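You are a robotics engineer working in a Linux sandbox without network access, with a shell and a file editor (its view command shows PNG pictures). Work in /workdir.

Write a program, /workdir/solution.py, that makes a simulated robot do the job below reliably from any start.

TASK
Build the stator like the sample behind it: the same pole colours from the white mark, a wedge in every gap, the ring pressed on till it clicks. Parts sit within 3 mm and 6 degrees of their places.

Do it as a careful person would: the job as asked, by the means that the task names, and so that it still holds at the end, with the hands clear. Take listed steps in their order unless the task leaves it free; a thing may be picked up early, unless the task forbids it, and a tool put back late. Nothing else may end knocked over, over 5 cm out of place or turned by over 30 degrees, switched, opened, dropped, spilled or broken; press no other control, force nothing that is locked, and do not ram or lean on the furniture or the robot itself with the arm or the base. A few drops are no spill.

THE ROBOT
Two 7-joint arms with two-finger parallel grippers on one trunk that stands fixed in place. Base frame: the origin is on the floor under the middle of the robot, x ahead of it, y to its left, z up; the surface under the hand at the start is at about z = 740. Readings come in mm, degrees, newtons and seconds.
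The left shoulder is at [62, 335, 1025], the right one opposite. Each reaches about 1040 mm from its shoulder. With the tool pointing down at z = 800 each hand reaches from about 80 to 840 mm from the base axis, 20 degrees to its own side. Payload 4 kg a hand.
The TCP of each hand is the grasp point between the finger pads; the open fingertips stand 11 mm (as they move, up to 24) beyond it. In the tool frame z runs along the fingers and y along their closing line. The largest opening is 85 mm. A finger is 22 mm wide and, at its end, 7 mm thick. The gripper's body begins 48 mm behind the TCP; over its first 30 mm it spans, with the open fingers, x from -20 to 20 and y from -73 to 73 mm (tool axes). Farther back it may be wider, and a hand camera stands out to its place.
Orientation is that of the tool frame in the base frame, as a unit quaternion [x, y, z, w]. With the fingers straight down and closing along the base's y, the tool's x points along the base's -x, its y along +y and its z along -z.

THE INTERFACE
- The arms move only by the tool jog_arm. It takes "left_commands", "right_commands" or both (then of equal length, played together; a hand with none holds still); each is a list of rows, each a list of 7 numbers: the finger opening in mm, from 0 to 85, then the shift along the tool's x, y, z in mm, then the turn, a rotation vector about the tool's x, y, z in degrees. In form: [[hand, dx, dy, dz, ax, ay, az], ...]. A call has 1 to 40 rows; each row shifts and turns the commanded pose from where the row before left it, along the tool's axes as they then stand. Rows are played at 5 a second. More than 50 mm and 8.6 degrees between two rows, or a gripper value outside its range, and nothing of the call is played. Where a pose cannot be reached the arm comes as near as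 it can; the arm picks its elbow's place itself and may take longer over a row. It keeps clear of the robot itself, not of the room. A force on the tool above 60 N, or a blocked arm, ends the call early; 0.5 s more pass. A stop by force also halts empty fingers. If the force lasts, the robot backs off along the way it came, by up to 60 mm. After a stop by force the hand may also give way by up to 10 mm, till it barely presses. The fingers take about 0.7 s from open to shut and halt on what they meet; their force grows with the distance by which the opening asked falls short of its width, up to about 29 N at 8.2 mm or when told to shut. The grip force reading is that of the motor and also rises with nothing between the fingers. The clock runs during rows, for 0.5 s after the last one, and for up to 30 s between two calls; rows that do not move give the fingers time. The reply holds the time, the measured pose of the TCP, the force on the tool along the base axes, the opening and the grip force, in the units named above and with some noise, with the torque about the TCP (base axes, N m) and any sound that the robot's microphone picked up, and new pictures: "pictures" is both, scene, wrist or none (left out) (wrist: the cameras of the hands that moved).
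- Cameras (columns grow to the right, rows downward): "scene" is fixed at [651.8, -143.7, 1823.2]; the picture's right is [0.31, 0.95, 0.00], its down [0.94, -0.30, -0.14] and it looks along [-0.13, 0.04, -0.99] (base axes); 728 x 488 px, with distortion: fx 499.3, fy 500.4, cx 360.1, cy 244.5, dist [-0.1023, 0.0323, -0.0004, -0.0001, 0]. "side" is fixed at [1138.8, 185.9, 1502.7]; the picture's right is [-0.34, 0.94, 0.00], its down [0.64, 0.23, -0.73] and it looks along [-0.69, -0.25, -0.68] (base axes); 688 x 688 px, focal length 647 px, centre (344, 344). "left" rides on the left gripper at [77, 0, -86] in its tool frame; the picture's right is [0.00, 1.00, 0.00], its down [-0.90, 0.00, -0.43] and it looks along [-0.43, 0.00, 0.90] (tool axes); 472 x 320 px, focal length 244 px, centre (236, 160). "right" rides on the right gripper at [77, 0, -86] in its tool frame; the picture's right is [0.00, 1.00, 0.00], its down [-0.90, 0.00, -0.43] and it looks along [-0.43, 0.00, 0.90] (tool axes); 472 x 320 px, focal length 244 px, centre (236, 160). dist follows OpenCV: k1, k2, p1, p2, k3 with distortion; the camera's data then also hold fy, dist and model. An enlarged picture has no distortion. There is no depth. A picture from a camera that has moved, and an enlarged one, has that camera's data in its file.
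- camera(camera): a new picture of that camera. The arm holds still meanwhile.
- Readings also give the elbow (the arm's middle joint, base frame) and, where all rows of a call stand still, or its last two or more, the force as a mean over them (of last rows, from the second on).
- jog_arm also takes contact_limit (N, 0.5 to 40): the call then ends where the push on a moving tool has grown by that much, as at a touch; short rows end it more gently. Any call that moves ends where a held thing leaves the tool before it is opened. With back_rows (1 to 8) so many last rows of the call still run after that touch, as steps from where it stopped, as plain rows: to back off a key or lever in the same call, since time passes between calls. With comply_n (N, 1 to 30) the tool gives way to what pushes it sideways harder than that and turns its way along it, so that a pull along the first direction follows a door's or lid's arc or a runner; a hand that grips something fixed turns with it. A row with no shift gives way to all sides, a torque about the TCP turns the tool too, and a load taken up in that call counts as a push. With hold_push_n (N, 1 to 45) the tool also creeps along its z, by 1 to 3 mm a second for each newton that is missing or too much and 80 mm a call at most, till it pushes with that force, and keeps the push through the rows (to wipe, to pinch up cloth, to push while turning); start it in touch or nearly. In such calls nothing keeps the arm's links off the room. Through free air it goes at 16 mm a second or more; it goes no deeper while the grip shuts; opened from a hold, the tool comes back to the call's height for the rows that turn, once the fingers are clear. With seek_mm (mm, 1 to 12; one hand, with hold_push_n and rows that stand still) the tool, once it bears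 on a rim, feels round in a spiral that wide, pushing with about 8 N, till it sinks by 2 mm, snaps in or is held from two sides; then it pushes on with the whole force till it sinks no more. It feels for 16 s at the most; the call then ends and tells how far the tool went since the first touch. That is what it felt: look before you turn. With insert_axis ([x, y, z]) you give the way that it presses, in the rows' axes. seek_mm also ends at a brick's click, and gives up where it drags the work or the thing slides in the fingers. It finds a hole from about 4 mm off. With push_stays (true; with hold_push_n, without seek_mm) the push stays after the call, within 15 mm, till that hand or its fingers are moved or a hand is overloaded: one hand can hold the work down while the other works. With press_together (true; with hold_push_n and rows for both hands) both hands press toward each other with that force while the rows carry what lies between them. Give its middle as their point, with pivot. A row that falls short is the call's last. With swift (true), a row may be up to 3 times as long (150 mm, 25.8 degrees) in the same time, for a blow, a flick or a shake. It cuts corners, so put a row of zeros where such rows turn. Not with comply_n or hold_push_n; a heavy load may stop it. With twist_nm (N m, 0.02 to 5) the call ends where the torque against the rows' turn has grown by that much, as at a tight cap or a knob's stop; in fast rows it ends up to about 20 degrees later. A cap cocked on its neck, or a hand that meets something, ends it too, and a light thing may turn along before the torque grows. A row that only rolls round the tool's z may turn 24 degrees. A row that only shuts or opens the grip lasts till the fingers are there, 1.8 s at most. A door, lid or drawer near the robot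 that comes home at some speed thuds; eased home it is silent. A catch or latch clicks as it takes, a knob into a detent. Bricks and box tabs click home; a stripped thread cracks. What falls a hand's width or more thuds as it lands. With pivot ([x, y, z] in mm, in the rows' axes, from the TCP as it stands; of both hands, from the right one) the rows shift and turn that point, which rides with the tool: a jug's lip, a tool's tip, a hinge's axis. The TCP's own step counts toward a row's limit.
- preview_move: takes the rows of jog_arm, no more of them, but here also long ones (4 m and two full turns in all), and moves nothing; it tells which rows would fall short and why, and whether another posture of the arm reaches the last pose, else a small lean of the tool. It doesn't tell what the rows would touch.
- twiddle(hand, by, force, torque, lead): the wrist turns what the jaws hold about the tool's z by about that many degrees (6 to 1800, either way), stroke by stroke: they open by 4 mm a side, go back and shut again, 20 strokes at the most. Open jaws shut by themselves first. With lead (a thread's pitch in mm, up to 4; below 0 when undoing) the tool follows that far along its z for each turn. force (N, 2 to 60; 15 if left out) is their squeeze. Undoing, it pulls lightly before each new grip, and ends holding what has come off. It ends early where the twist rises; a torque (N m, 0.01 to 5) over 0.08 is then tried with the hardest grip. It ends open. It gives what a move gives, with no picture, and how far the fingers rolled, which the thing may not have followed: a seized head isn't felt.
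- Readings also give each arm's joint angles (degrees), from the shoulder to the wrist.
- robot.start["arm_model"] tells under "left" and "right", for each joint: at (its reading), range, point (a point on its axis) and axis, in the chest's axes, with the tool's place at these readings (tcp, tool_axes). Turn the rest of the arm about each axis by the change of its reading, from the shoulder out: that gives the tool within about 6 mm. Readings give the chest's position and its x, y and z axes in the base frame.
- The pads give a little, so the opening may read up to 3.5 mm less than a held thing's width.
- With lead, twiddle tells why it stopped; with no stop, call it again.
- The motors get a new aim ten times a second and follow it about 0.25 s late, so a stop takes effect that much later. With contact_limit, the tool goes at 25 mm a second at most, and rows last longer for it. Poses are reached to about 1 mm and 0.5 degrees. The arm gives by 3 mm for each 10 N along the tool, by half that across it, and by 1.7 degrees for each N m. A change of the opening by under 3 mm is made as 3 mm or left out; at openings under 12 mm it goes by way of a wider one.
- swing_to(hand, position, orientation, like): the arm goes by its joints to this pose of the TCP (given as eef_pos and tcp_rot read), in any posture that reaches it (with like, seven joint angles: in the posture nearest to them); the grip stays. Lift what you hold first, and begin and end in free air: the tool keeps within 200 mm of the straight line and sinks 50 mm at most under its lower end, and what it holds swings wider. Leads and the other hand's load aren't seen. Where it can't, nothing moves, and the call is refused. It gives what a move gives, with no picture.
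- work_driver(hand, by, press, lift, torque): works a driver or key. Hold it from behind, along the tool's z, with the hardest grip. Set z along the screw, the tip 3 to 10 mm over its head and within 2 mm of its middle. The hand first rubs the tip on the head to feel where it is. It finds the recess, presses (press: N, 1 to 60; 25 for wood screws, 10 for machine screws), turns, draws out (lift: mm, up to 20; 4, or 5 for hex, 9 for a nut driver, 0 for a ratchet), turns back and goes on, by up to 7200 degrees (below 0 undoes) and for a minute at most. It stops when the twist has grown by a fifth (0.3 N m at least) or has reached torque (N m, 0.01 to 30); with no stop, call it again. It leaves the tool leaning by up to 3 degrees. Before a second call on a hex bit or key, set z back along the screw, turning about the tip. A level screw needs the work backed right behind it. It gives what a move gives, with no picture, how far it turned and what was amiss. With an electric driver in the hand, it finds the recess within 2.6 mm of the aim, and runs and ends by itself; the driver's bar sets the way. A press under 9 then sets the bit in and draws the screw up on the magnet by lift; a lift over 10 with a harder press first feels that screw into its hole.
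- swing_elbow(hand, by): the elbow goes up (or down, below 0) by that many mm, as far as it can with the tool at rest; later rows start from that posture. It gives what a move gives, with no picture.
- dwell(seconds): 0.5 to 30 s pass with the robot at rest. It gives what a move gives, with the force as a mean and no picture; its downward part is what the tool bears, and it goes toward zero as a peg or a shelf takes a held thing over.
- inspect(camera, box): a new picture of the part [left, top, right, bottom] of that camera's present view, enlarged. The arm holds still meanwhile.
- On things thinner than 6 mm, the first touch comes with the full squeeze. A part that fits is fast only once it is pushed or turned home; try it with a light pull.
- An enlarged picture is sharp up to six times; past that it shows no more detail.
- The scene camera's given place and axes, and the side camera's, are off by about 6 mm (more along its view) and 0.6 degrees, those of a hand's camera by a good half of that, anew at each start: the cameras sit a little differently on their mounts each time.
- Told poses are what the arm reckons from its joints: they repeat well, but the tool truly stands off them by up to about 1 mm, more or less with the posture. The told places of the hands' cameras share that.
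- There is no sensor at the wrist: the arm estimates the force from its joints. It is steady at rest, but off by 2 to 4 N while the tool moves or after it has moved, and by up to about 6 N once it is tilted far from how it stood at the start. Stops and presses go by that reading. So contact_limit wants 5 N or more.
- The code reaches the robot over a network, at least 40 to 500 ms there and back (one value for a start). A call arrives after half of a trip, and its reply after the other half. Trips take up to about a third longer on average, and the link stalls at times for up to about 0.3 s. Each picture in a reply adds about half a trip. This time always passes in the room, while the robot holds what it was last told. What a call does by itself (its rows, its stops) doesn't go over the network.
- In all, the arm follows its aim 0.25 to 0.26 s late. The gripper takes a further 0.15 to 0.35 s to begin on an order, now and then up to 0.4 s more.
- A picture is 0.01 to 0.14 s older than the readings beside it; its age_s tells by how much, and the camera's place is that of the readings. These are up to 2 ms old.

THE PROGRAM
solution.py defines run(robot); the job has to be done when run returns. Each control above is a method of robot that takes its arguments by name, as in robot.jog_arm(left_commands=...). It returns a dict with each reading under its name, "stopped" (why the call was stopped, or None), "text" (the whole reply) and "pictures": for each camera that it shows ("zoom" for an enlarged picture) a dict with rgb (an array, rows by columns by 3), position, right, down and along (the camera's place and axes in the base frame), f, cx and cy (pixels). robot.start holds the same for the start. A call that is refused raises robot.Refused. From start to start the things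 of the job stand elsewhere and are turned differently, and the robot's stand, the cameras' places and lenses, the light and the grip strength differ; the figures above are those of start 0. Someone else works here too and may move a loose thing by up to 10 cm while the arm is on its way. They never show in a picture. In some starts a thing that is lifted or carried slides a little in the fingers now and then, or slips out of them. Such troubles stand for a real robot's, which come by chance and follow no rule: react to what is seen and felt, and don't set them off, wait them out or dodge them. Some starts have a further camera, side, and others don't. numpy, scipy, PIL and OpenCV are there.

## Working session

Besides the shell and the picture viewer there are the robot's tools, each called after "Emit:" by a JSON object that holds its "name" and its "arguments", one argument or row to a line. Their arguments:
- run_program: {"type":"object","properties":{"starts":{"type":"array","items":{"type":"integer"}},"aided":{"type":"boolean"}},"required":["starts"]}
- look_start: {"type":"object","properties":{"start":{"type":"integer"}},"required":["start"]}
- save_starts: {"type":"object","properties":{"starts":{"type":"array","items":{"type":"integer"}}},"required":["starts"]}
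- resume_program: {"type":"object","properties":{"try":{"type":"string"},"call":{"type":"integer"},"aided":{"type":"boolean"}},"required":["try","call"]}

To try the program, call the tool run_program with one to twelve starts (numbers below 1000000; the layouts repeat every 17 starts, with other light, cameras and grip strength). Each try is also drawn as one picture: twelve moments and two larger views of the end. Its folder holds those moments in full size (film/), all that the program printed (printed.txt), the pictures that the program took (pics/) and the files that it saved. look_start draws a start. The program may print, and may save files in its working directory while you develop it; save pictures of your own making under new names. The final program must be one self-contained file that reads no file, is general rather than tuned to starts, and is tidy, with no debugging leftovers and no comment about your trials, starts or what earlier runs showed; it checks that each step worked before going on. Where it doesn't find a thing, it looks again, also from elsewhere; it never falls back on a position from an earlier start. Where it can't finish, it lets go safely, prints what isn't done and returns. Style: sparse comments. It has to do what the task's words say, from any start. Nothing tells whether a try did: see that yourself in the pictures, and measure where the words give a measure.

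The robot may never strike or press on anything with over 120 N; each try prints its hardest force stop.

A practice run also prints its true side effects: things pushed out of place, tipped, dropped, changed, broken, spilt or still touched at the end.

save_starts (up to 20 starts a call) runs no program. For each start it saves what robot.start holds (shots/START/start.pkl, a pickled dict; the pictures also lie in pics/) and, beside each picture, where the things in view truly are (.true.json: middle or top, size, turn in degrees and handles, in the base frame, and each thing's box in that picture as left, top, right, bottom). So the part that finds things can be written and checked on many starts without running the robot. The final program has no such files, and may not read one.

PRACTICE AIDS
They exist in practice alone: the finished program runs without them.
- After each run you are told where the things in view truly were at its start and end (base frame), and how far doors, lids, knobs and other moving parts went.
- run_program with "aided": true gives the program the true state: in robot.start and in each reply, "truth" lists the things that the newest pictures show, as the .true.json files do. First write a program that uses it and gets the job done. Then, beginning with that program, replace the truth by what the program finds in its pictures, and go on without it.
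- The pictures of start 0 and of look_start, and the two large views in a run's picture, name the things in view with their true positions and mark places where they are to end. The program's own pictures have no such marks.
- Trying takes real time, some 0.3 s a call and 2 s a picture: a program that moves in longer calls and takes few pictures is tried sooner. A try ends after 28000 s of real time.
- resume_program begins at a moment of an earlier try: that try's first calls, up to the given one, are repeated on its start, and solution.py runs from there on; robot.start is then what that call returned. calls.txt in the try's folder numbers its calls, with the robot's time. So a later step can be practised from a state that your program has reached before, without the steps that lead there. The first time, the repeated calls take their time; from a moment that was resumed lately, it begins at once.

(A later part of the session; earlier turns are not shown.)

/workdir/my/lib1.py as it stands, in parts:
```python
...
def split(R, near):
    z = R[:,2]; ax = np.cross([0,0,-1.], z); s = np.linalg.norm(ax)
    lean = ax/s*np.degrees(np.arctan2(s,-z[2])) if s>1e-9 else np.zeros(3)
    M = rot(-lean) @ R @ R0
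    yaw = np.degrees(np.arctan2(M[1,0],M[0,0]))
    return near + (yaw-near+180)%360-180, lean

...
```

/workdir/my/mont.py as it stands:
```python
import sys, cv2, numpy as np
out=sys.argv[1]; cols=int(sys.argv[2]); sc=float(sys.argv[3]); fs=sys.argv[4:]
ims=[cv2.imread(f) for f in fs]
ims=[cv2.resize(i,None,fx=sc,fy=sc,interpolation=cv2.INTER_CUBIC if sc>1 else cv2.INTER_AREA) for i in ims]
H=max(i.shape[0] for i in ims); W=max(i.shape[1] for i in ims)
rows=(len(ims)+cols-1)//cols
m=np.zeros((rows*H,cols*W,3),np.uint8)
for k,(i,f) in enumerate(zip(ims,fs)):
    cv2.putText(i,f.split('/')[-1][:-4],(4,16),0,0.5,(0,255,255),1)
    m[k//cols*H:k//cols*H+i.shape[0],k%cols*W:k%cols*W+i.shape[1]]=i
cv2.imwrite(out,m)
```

View /workdir/my/a.png

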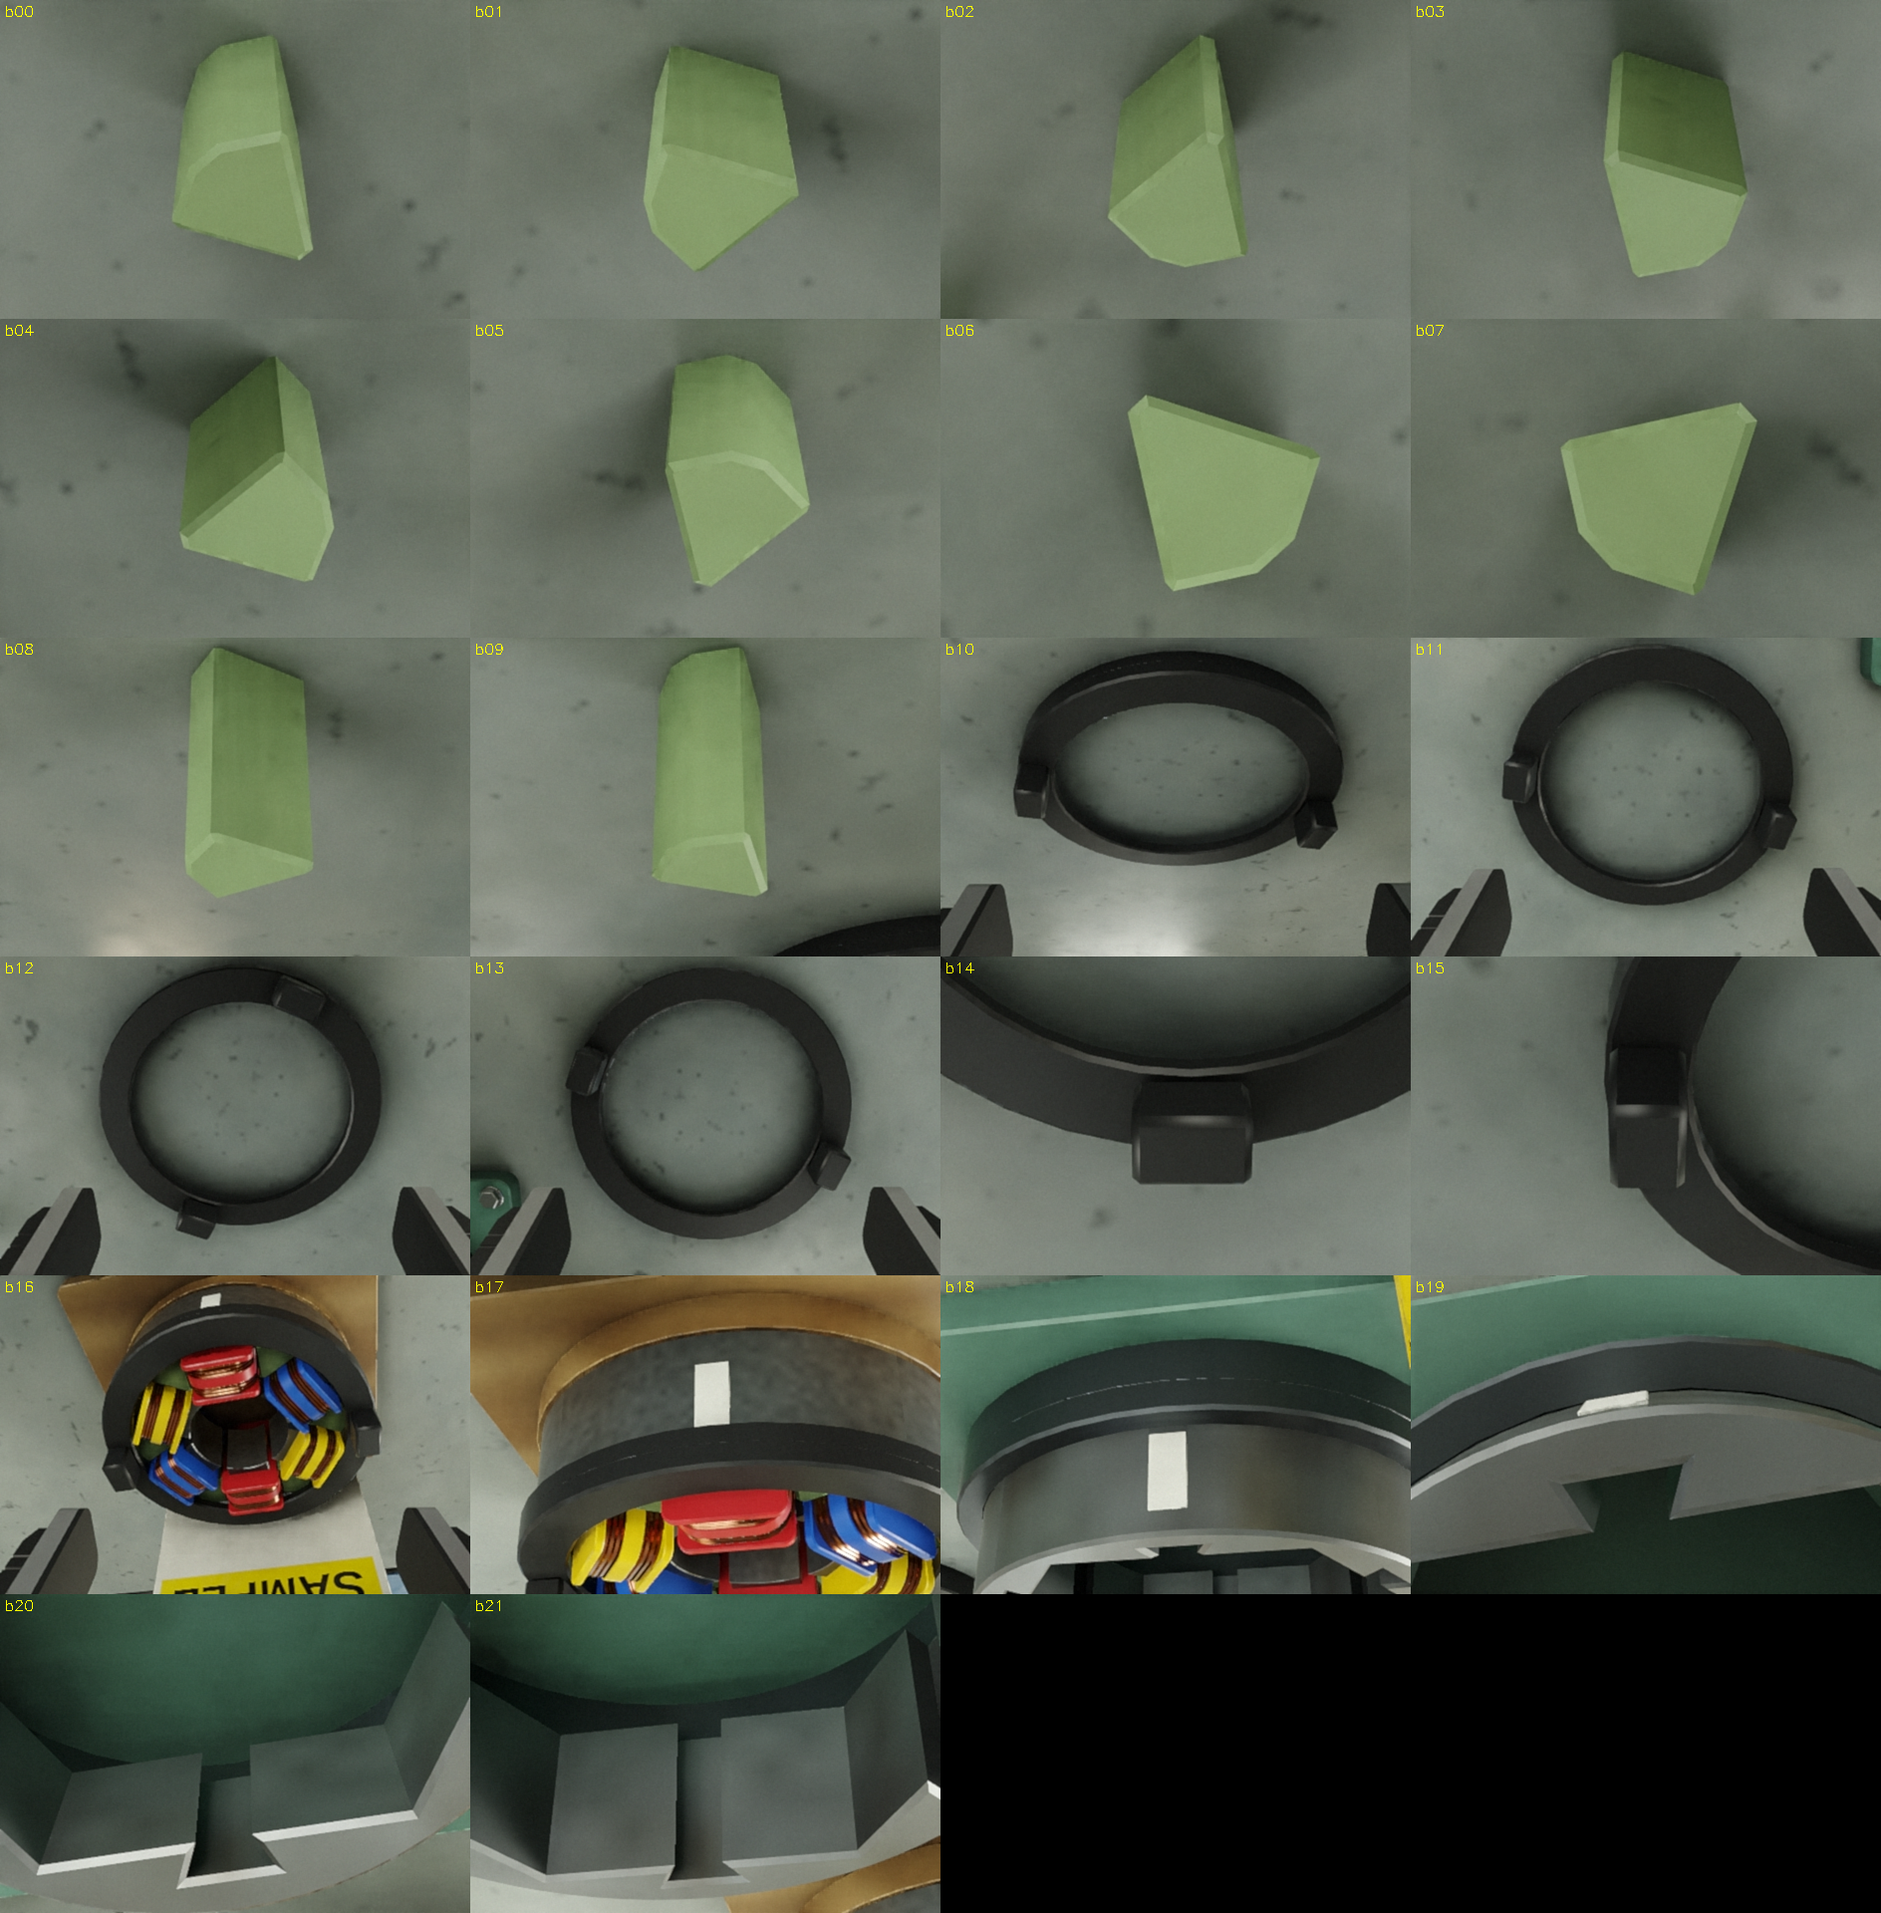

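```bash
cd /workdir; cat > my/met.py <<'EOF'
import pickle, numpy as np, cv2
from scipy.spatial.transform import Rotation as Rot
from scipy.optimize import least_squares
A=pickle.load(open('my/geo/geo.pkl','rb')); B=pickle.load(open('my/geo/geo2.pkl','rb'))
def rot(v): return Rot.from_rotvec(np.asarray(v, float), degrees=True).as_matrix()
def cam(l,c=np.zeros(6)):
    p=l['pic']; M=np.array([p['right'],p['down'],p['along']]).T
    return p['position']+M@c[:3], M@rot(c[3:]), p['f'], np.array([p['cx'],p['cy']])
def proj(C,P):
    d=(np.asarray(P,float)-C[0])@C[1]; return C[2]*d[...,:2]/d[...,2:]+C[3]
def ray(C,uv): return C[1]@np.r_[(np.array(uv)-C[3])/C[2],1]
def onz(C,uv,z): r=ray(C,uv); return C[0]+r*(z-C[0][2])/r[2]
def tri(obs,c=np.zeros(6)):
    r=least_squares(lambda P: np.concatenate([proj(cam(l,c),P)-uv for l,uv in obs]),[550,-100,780]); return r.x.round(1), r.fun.round(1)
if __name__=='__main__':
    # inner hexagon corners
    print(tri([(A[0],(153,72)),(A[3],(1730-1416,246)),]))
    print(tri([(A[0],(305,72)),(A[3],(1609-1416,246)),]))
    print(tri([(A[0],(178,274)),(A[3],(1756-1416,28)),]))
    print(tri([(A[0],(288,274)),(A[3],(1595-1416,28)),]))
    C=cam(A[7])
    for uv in [(1605-1416,345-320),(1744-1416,345-320),(1611-1416,578-320),(1735-1416,578-320),(1655-1416,330-320),(1692-1416,330-320),(1663-1416,345-320),(1686-1416,345-320),(1528-1416,465-320),(1816-1416,465-320)]: print(onz(C,uv,804).round(1))
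    C=cam(B[6])
    for uv in [(1150,397),(1132,413),(1170,584),(1178,593),(1262,574),(1299,541),(1325,459)]: print(onz(C,(uv[0]-944,uv[1]-320),791).round(1))
    C=cam(A[37])
    for uv,z in [((1087,378),804),((1255,371),804),((1263,611),804),((1095,618),804),((1047,449),793),((1052,548),793),((1088,464),793),((1298,406),793),((1302,572),793)]: print(onz(C,(uv[0]-944,uv[1]-320),z).round(1))
EOF
python3 my/met.py
```

```text
(array([ 495.3, -205. ,  804.2]), array([-5. ,  0.5, -6.2, -0.6]))
(array([ 494.9, -134.3,  804.5]), array([-5.9, -0.4, -7.3,  0.5]))
(array([ 615.9, -205.7,  805.6]), array([-11.9,   1.2,  -8.8,  -0.9]))
(array([ 615.4, -136.3,  804.9]), array([-5.7, -0.4, -4.3,  0.3]))
[ 615.5 -139.   804. ]
[ 615.5 -209.2  804. ]
[ 494.6 -140.8  804. ]
[ 494.6 -206.9  804. ]
[ 622.9 -164.3  804. ]
[ 622.9 -182.9  804. ]
[ 615.5 -168.3  804. ]
[ 615.5 -179.9  804. ]
[554.9 -98.3 804. ]
[ 554.8 -247.8  804. ]
[ 507.1 -471.8  791. ]
[ 505.1 -469.6  791. ]
[ 483.7 -474.4  791. ]
[ 482.5 -475.4  791. ]
[ 485. -486.  791.]
[ 489.1 -490.6  791. ]
[ 499.4 -493.8  791. ]
[507.6 127.  804. ]
[531.  119.6 804. ]
[520.1  86.1 804. ]
[496.6  93.5 804. ]
[497.4 119.8 793. ]
[492.8 105.1 793. ]
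[502.6 115.4 793. ]
[536.4 112.7 793. ]
[528.2  88.2 793. ]
```

```bash
cd /workdir; cat > my/met2.py <<'EOF'
import sys; sys.path.insert(0,'my')
from met import *
from scipy.ndimage import map_coordinates, gaussian_filter1d
def rz(a): return rot([0,0,a])
def samples(segs,n):
    """segs: (k,2,3) ; n per seg"""
    segs=np.array(segs,float); P=[];T=[];I=[]
    for j,((a,b),m) in enumerate(zip(segs,n)):
        t=(np.arange(m)+.5)/m; t=0.08+0.84*t
        P.append(a+t[:,None]*(b-a)); T.append(np.tile((b-a)/np.linalg.norm(b-a),(m,1))); I+= [j]*m
    return np.vstack(P),np.vstack(T),np.array(I)
def measure(img,C,P,T,sig):
    u=proj(C,P); t=proj(C,P+T*.5)-u; L=np.linalg.norm(t,axis=1); t/=L[:,None]+1e-9; n=t[:,::-1]*[1,-1]
    scale=C[2]/((P-C[0])@C[1][:,2]); s=np.maximum(sig*scale,0.8)
    w=int(2.5*s.max()+3); k=np.arange(-w,w+.1,.5)
    q=u[:,None,None]+n[:,None,None]*k[None,:,None,None]+t[:,None,None]*np.array([-2,-1,0,1,2])[None,None,:,None]
    pr=cv2.remap(img,q[...,0].reshape(len(P),-1).astype(np.float32)-.5,q[...,1].reshape(len(P),-1).astype(np.float32)-.5,cv2.INTER_CUBIC).reshape(len(P),len(k),5,3).mean(2)
    g=np.linalg.norm(gaussian_filter1d(pr,1.2,axis=1,order=1),axis=2)*2
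    pk=(g>=np.roll(g,1,1))&(g>np.roll(g,-1,1)); pk[:,:2]=pk[:,-2:]=False
    sc=np.minimum(g,0.35)*pk*np.exp(-.5*(k[None]/s[:,None])**2)
    i=sc.argmax(1).clip(1,len(k)-2); r=np.arange(len(P)); a,b,c=g[r,i-1],g[r,i],g[r,i+1]
    d=k[i]+.25*(a-c)/(a-2*b+c-1e-9)
    ok=(u[:,0]>4)&(u[:,0]<img.shape[1]-4)&(u[:,1]>4)&(u[:,1]<img.shape[0]-4)&(sc[r,i]>0.06)&(L>0.15*scale)
    return ok,u+n*d[:,None],n,scale
def bundle(views,model,x0,prior,sigs,viewsig=(0.3,0.05),names=None,draw=None):
    nv=len(views); x=np.r_[x0,np.zeros(6*nv)]; nx=len(x0); pri=np.r_[prior,np.tile(np.repeat(viewsig,3),nv)]; xs=x.copy()
    imgs=[np.sqrt(l['pic']['rgb'].astype(np.float32)) for l in views]
    def cams(x): return [cam(l,x[:6]+x[nx+6*i:nx+6*i+6]) for i,l in enumerate(views)]
    for sig in sigs:
        P,T,vis=model(x[6:nx]); M=[]
        for img,C in zip(imgs,cams(x)):
            ok,q,n,s=measure(img,C,P,T,sig); ok&=vis(C[0]); M.append((ok,q[ok],n[ok],s[ok]))
        def res(x):
            P=model(x[6:nx])[0]
            return np.concatenate([((proj(C,P[ok])-q)*n).sum(1)/s for C,(ok,q,n,s) in zip(cams(x),M)])
        for it in range(3):
            r=res(x); J=np.array([(res(x+1e-3*e)-r)/1e-3 for e in np.eye(len(x))]).T
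            w=1/(1+(r/(0.5*sig))**2)/0.5**2
            x=x-np.linalg.solve(J.T@(J*w[:,None])+np.diag(pri**-2.),J.T@(w*r)+(x-xs)/pri**2)
    print('n',len(r),'mad',np.median(abs(r)).round(3),'cam',x[:6].round(2)); print(dict(zip(names,x[6:nx].round(2).tolist())))
    print(x[nx:].reshape(-1,6).round(2))
    if draw:
        P,T,vis=model(x[6:nx])
        for i,(l,C,(ok,q,n,s)) in enumerate(zip(views,cams(x),M)):
            im=cv2.resize(l['pic']['rgb'][:,:,::-1],None,fx=2,fy=2,interpolation=cv2.INTER_CUBIC)
            v=vis(C[0])
            for u,o in zip(proj(C,P[v])*2-.5,ok[v]): cv2.circle(im,tuple((u*8).astype(int).tolist()),6,(0,255,0) if o else (0,0,255),-1,cv2.LINE_AA,3)
            cv2.imwrite(f'my/geo/{draw}{i:02d}.png',im)
    return x
def offset(poly,d):
    e=np.roll(poly,-1,0)-poly; n=e[:,::-1]*[1,-1]/np.linalg.norm(e,axis=1)[:,None]; m=np.roll(n,1,0)
    return poly+d*(n+m)/(1+(n*m).sum(1))[:,None], n
def housing(x):
    cx,cy,yaw,z,a,hm,hb,dep,c,cz,Ro,co,zb=x
    one=np.array([[a,-a*np.tan(np.pi/6)],[a,-hm],[a+dep,-hb],[a+dep,hb],[a,hm]])
    poly=np.vstack([one@rz(60*k)[:2,:2].T for k in range(6)])
    top,n=offset(poly,c); segs=[];cnt=[];N=[]
    for i in range(30):
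        j=(i+1)%30; m=[10,3,6,3,10][i%5]
        segs.append([[*top[i],0],[*top[j],0]]); N.append([0,0,1]); cnt.append(m)
        segs.append([[*poly[i],-cz],[*poly[j],-cz]]); N.append([*(-n[i]*.7),.7]); cnt.append(m)
        if i%5 in (1,4): segs.append([[*poly[i],-3],[*poly[i],-30]]); N.append([*(-rz(60*(i//5))[:2,0]),-.1]); cnt.append(8)
        if i%5 in (0,4): segs.append([[*poly[i],-zb],[*poly[j],-zb]]); N.append([*(-n[i]),-.2]); cnt.append(4)
    for k in range(72):
        u,v=rz(5*k)[:,0],rz(5*k+.1)[:,0]
        segs.append([u*(Ro-co),v*(Ro-co)]); N.append([0,0,1]); cnt.append(1)
        segs.append([u*Ro-[0,0,co],v*Ro-[0,0,co]]); N.append(u*.7+[0,0,.7]); cnt.append(1)
    P,T,I=samples(segs,cnt); R=rz(yaw); P=P@R.T+[cx,cy,z]; T=T@R.T; N=np.array(N,float)[I]@R.T
    return P,T,lambda c: (((c-P)*N).sum(1)/np.linalg.norm(c-P,axis=1))>0.15
if __name__=='__main__':
    V=A[:15]+B[19:22]
    nm='cx cy yaw z a hm hb dep c cz Ro co zb'.split()
    x=bundle(V[:11],housing,[0,0,0,0,0,0, 555,-170,0,804,59.5,5,8,7,1,1,75.5,1,40],[5,5,5,.5,.5,.5, 10,10,3,3]+[.01]*9,[5,4,3,2,1.5,1,.7],names=nm)
    x=bundle(V,housing,x[:19],[5,5,5,.5,.5,.5, 10,10,3,3]+[1]*9,[1,.8,.6,.5,.4,.3,.3,.25],names=nm,draw='h')
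EOF
time python3 my/met2.py; python3 my/mont.py my/a.png 2 1 my/geo/h{00,08,11,15,16,17}.png
```

```text
n 6152 mad 0.207 cam [-2.99  0.16  1.04  0.09  0.02  0.21]
{'cx': 555.4, 'cy': -170.25, 'yaw': -0.06, 'z': 805.09, 'a': 59.51, 'hm': 5.0, 'hb': 8.01, 'dep': 7.01, 'c': 1.07, 'cz': 1.04, 'Ro': 75.49, 'co': 1.02, 'zb': 40.0}
[[-0.01  0.07 -0.05 -0.01 -0.02 -0.  ]
 [ 0.01  0.02  0.12 -0.01  0.01  0.  ]
 [ 0.1  -0.11  0.06  0.01  0.02  0.01]
 [-0.14  0.08 -0.04  0.   -0.02 -0.01]
 [ 0.13  0.01  0.13 -0.01  0.01 -0.  ]
 [-0.02  0.04 -0.22 -0.01  0.01 -0.03]
 [ 0.06 -0.01 -0.1  -0.   -0.   -0.02]
 [-0.11  0.   -0.08  0.   -0.01  0.  ]
 [-0.04 -0.08  0.03  0.01 -0.02  0.01]
 [ 0.04  0.04  0.12  0.    0.01  0.01]
 [-0.02 -0.06  0.02  0.01  0.01  0.02]]
n 7078 mad 0.092 cam [-3.13  0.16 -0.94  0.06  0.05  0.17]
{'cx': 555.46, 'cy': -170.3, 'yaw': -0.03, 'z': 805.58, 'a': 59.89, 'hm': 5.04, 'hb': 8.22, 'dep': 7.26, 'c': 1.35, 'cz': 1.48, 'Ro': 76.18, 'co': 1.39, 'zb': 40.0}
[[ 0.02  0.06 -0.11 -0.01 -0.01  0.01]
 [ 0.04 -0.06  0.15  0.    0.    0.01]
 [ 0.1  -0.11  0.12  0.02  0.02 -0.01]
 [-0.12  0.05 -0.06 -0.   -0.02 -0.  ]
 [ 0.15  0.    0.11 -0.    0.01 -0.01]
 [ 0.02  0.07 -0.16 -0.    0.01 -0.01]
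 [ 0.08 -0.04 -0.08 -0.   -0.   -0.02]
 [-0.11 -0.05 -0.24  0.01 -0.01 -0.01]
 [-0.09 -0.02  0.03  0.01 -0.01  0.01]
 [ 0.03  0.03  0.04 -0.01  0.    0.01]
 [-0.02 -0.08 -0.06  0.    0.01  0.01]
 [-0.01  0.13  0.02 -0.01 -0.    0.  ]
 [-0.12 -0.1   0.01  0.01 -0.01  0.  ]
 [ 0.01 -0.04  0.17  0.02  0.01  0.01]
 [ 0.08 -0.03  0.09 -0.    0.01 -0.  ]
 [ 0.03  0.06 -0.   -0.    0.    0.  ]
 [-0.09 -0.02 -0.01  0.   -0.01  0.  ]
 [ 0.02  0.13 -0.01 -0.02  0.   -0.  ]]
real	1m28.300s
user	1m32.785s
sys	0m0.602s
```

View /workdir/my/a.png

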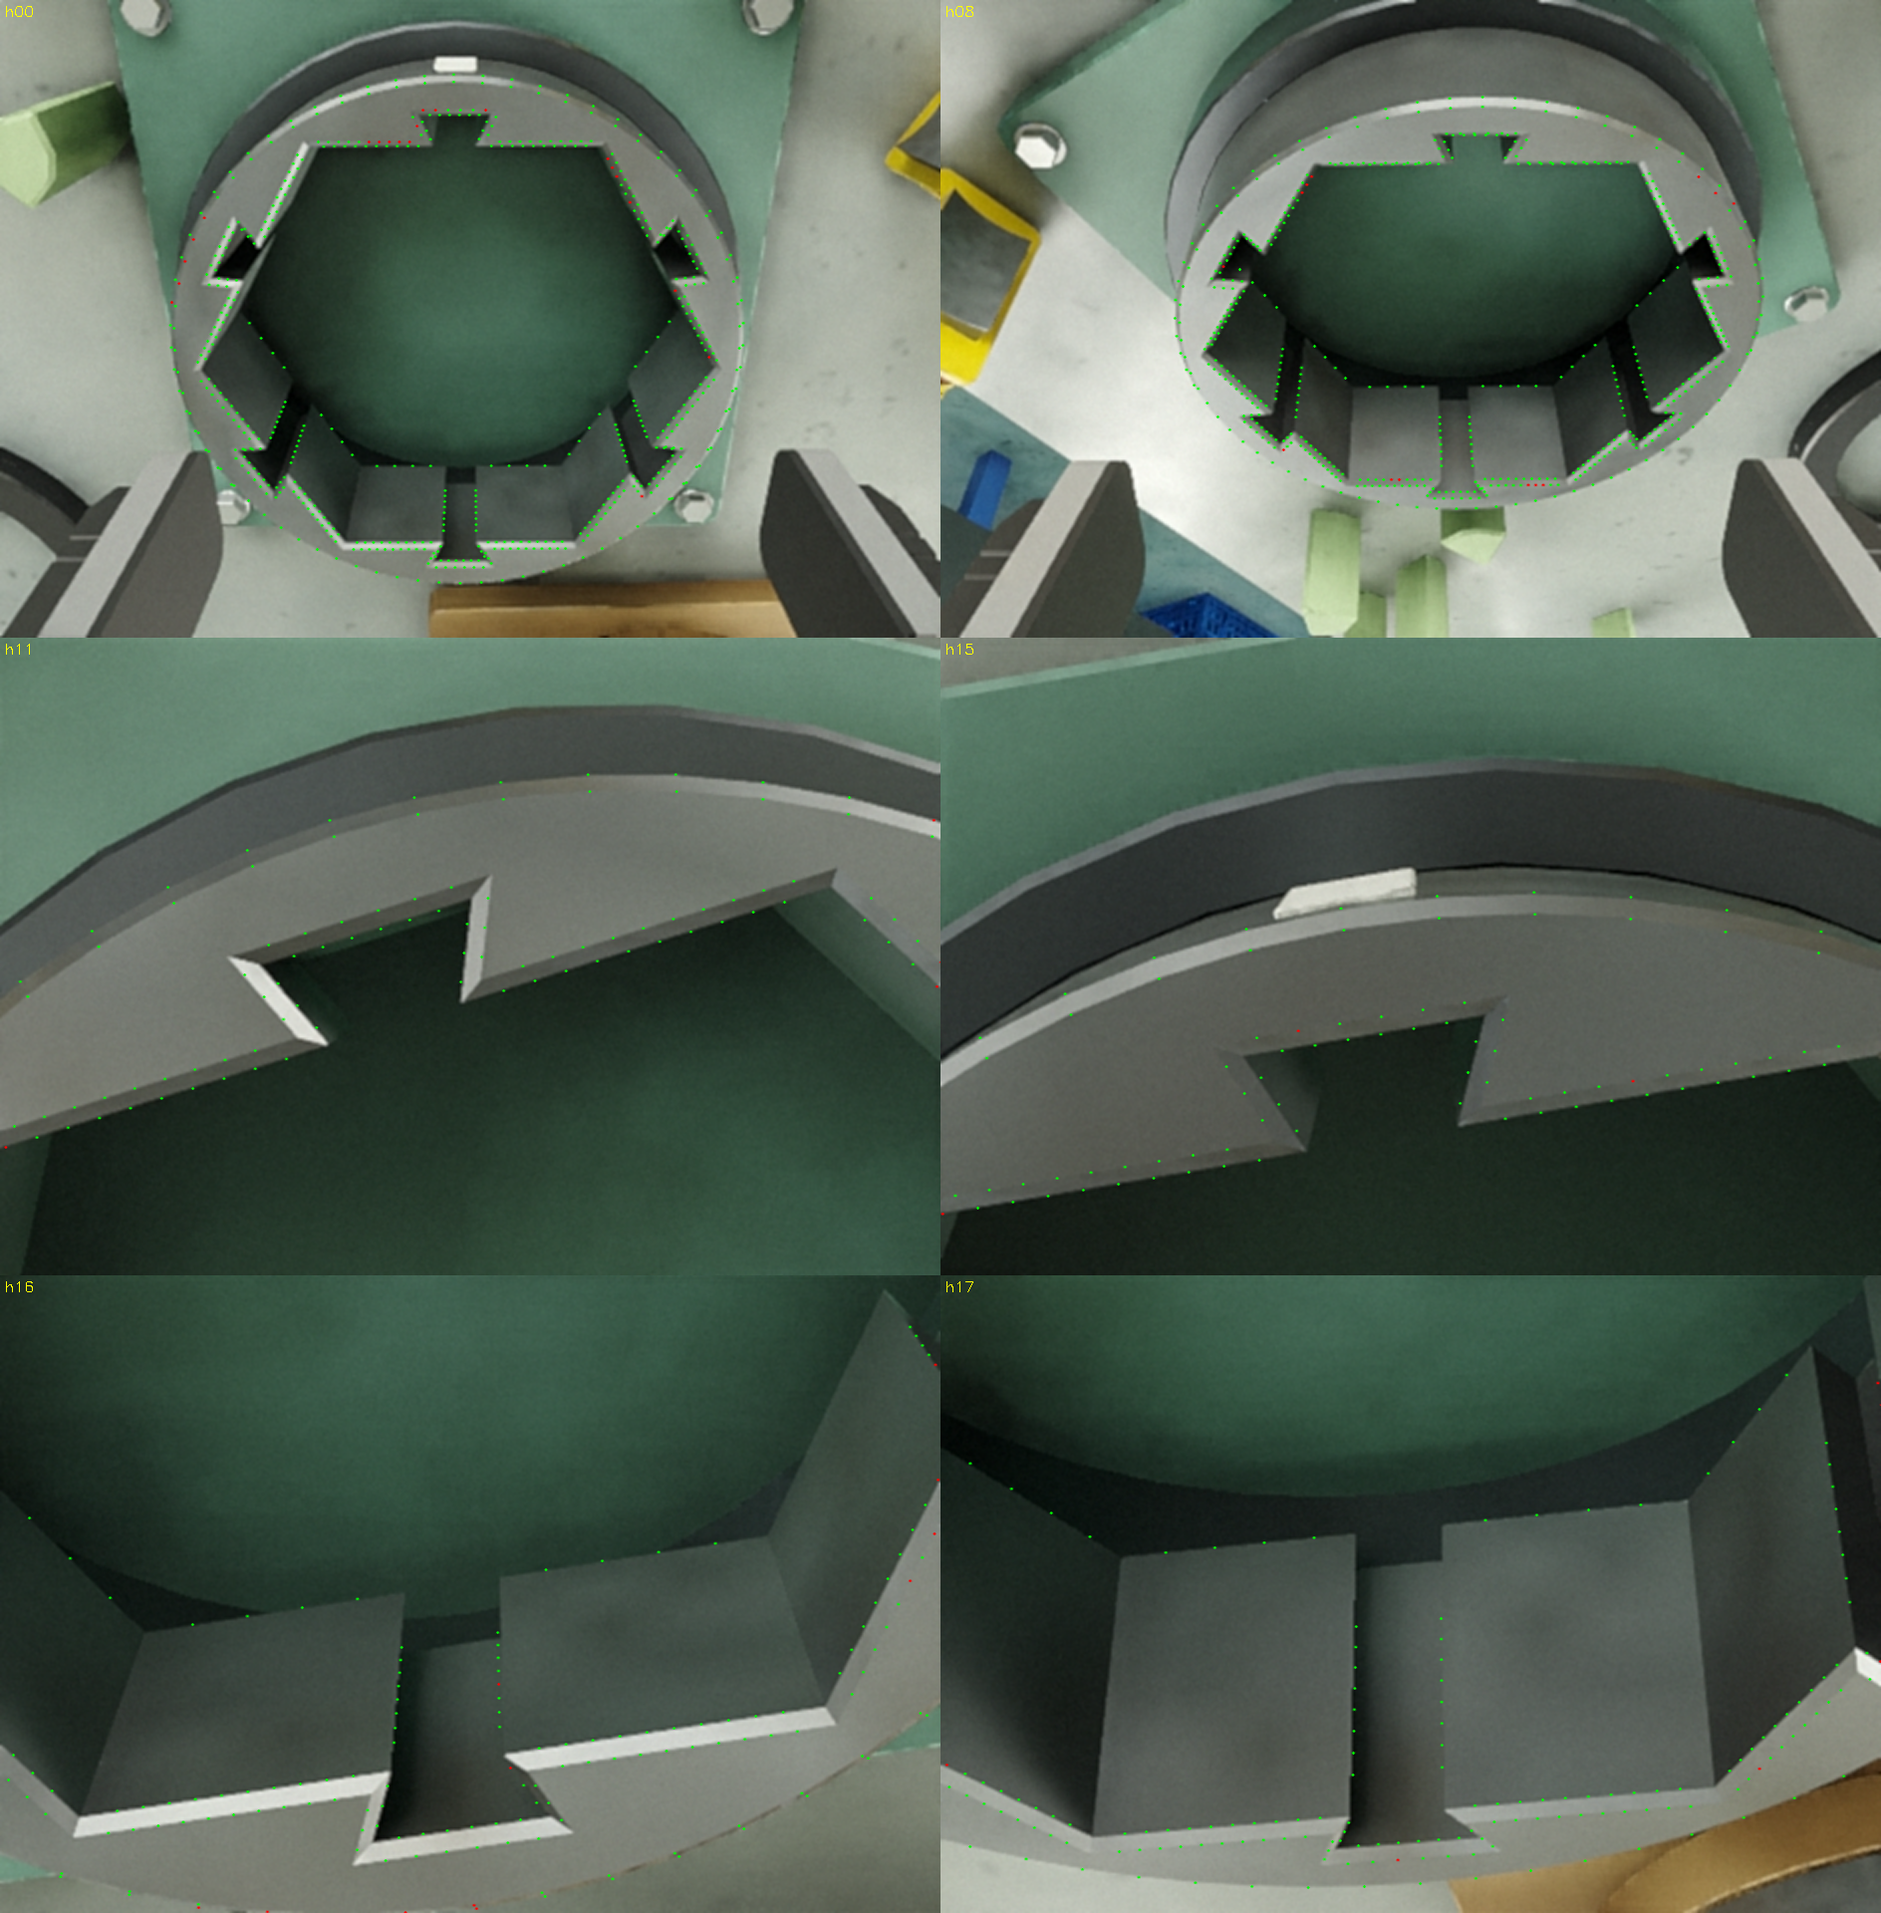

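```bash
cd /workdir; cat > my/met3.py <<'EOF'
import sys; sys.path.insert(0,'my')
from met2 import *
from scipy.spatial import ConvexHull
def prism(poly,lo,hi,axis):
    poly=np.array(poly,float); f=lambda h: np.insert(poly,axis,h,axis=1)
    return f(lo),f(hi)
def rrect(w,h,r,z0=0):
    return [(sx*(w/2-r)+r*np.cos(np.radians(a)), z0+h/2+sy*(h/2-r)+r*np.sin(np.radians(a))) for k,(sx,sy) in enumerate([(1,1),(-1,1),(-1,-1),(1,-1)]) for a in 90*k+np.array([0,30,60,90])]
def hidden(sol,c,P):
    h=np.zeros(len(P),bool)
    for V in sol:
        E=ConvexHull(V).equations; a=P@E[:,:3].T+E[:,3]+.15; b=(c-P)@E[:,:3].T
        with np.errstate(all='ignore'): t=-a/b
        lo=np.where(b<0,t,0).max(1).clip(0); hi=np.where(b>0,t,1).min(1)
        h|=lo<hi
    return h
def build(prisms,extra,pose,counts):
    segs=[]
    for a,b in prisms:
        n=len(a)
        for i in range(n): segs+=[[a[i],a[(i+1)%n]],[b[i],b[(i+1)%n]],[a[i],b[i]]]
    segs=np.array(segs); L=np.linalg.norm(segs[:,0]-segs[:,1],axis=1)
    if not counts: counts+=list(np.where(L>3.5,np.ceil(L/2),0).astype(int))
    P,T,I=samples(segs,counts); R=rz(pose[3]); sol=[np.vstack(p)@R.T+pose[:3] for p in prisms+extra]
    P=P@R.T+pose[:3]
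    return P,T@R.T,lambda c: ~hidden(sol,c,P)
cp=[]
def pole(x):
    cx,cy,cz,yaw,H,W,T,ft,z0,z1,dd,h0,h1,sd,sh,bw,bi=x
    pr=[prism(rrect(W,H,3.5),T/2-ft,T/2,0),prism(rrect(W,H,3.5),-T/2,-T/2+ft,0),
        prism([(T/2,-h0),(T/2+dd,-h1),(T/2+dd,h1),(T/2,h0)],z0,z1,2),
        prism([(-T/2,sh),(-T/2-sd,sh),(-T/2-.5,sh-3.01),(-T/2,sh-3)],z0,z1,2),
        prism([(-T/2,-sh),(-T/2-sd,-sh),(-T/2-.5,-sh+3.01),(-T/2,-sh+3)],z0,z1,2),
        prism(rrect(W-2*bi,H-2*bi,7,bi),-bw/2,bw/2,0)]
    ex=[prism(rrect(W-4,H-4,6,2),-T/2,T/2,0),prism([(-T/2,sh),(-T/2-3,sh),(-T/2-3,-sh),(-T/2,-sh)],z0,z1,2)]
    return build(pr,ex,np.array([cx,cy,cz,yaw]),cp)
cw=[]
def wedge(x):
    cx,cy,cz,yaw,H,L,hn,xs,hs,hb,c=x
    poly=np.array([(-L/2,-hn),(xs,-hs),(L/2,-hb),(L/2,hb),(xs,hs),(-L/2,hn)])
    a,b=prism(poly,c,H-c,2); t=np.c_[offset(poly,-c)[0],np.full(6,H)]
    return build([(a,b),(b,t)],[],np.array([cx,cy,cz,yaw]),cw)
cr=[]
def ring(x):
    cx,cy,cz,yaw,Ro,Ri,h,hi,c,tr,tw,tl,H=x
    segs=[];N=[]
    for k in range(72):
        u,v=rz(5*k)[:,0],rz(5*k+.1)[:,0]
        if abs(u[1])<.35: continue
        for r,z,n in [(Ro,h-c,u*0+[0,0,1]),(Ro,0,u),(Ri,h-c/2,[0,0,1]),(Ri,hi,-u)]:
            segs.append([u*r+[0,0,z],v*r+[0,0,z]]); N.append(n)
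    P,T,I=samples(segs,[1]*len(segs)); R=rz(yaw); P=P@R.T+[cx,cy,cz]; T=T@R.T; N=np.array(N,float)@R.T
    pr=[prism([(s*tr-tw/2,-tl/2),(s*tr+tw/2,-tl/2),(s*tr+tw/2,tl/2),(s*tr-tw/2,tl/2)],h,H,2) for s in (1,-1)]
    P2,T2,v2=build(pr,[],np.array([cx,cy,cz,yaw]),cr)
    return np.vstack([P,P2]),np.vstack([T,T2]),lambda c: np.r_[(((c-P)*N).sum(1)/np.linalg.norm(c-P,axis=1))>0.1,v2(c)]
if __name__=='__main__':
  np.set_printoptions(linewidth=200)
  if sys.argv[1]=='p':
    nm='cx cy cz yaw H W T ft z0 z1 dd h0 h1 sd sh bw bi'.split()
    x=bundle(A[31:41],pole,[0,0,0,0,0,0,514,109,740,163,66,36,24.5,3,13,53,7,4.5,7.7,6.5,13,6,1],[5,5,5,.5,.5,.5,3,3,.01,2]+[.01]*13,[4,3,2,1.5,1,.7],names=nm)
    x=bundle(A[31:41],pole,x[:23],[5,5,5,.5,.5,.5,3,3,.01,2]+[1]*13,[1,.8,.6,.5,.4,.3,.3],names=nm,draw='p')
  if sys.argv[1]=='w':
    nm='cx cy cz yaw H L hn xs hs hb c'.split()
    x=bundle(B[:10],wedge,[-3.13,.16,-.9,.06,.05,.17,496,-476,740,-138,52,26,1.5,7,12.5,3.5,1],[.1,.1,2,.05,.05,.05,3,3,.01,2]+[1]*7,[2,1.5,1,.7,.5,.4,.3,.3],names=nm,draw='w')
  if sys.argv[1]=='r':
    nm='cx cy cz yaw Ro Ri h hi c tr tw tl H'.split()
    x=bundle(B[10:16],ring,[-3.13,.16,-.9,.06,.05,.17,693,-388,740,-112,80.5,62,13,9,1,71,13,22,31],[.1,.1,.1,.05,.05,.05,3,3,.01,2]+[2]*9,[3,2,1.5,1,.7,.5,.4],names=nm,draw='r')
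EOF
export OMP_NUM_THREADS=1; for k in p w r; do python3 my/met3.py $k | grep -v '^ *\['; done; python3 my/mont.py my/a.png 3 0.66 my/geo/p{00,02,06,08,09}.png my/geo/w{02,06,08}.png my/geo/r{00,02,04,05}.png
```

```text
n 3480 mad 0.127 cam [-0.87 -0.92  1.35  0.11  0.39 -0.36]
{'cx': 514.68, 'cy': 108.13, 'cz': 740.0, 'yaw': 162.58, 'H': 66.0, 'W': 36.0, 'T': 24.5, 'ft': 3.01, 'z0': 13.0, 'z1': 53.0, 'dd': 7.0, 'h0': 4.5, 'h1': 7.7, 'sd': 6.51, 'sh': 13.0, 'bw': 6.0, 'bi': 0.99}
n 3430 mad 0.078 cam [-0.52 -0.5   1.52  0.38  0.3  -0.27]
{'cx': 515.0, 'cy': 108.16, 'cz': 740.0, 'yaw': 162.42, 'H': 65.52, 'W': 35.89, 'T': 24.49, 'ft': 3.01, 'z0': 13.47, 'z1': 52.99, 'dd': 7.31, 'h0': 4.3, 'h1': 7.94, 'sd': 7.42, 'sh': 13.02, 'bw': 6.21, 'bi': 0.69}
n 2043 mad 0.034 cam [-3.14  0.2  -0.77  0.04  0.04  0.17]
{'cx': 496.6, 'cy': -476.42, 'cz': 740.0, 'yaw': -137.66, 'H': 49.42, 'L': 26.38, 'hn': 1.65, 'xs': 7.2, 'hs': 13.31, 'hb': 3.35, 'c': -0.01}
n 1312 mad 0.162 cam [-3.14  0.24 -0.9  -0.    0.05  0.19]
{'cx': 693.12, 'cy': -388.1, 'cz': 740.0, 'yaw': -112.02, 'Ro': 80.12, 'Ri': 62.84, 'h': 12.38, 'hi': 7.1, 'c': 1.25, 'tr': 71.54, 'tw': 13.57, 'tl': 21.05, 'H': 29.28}
```

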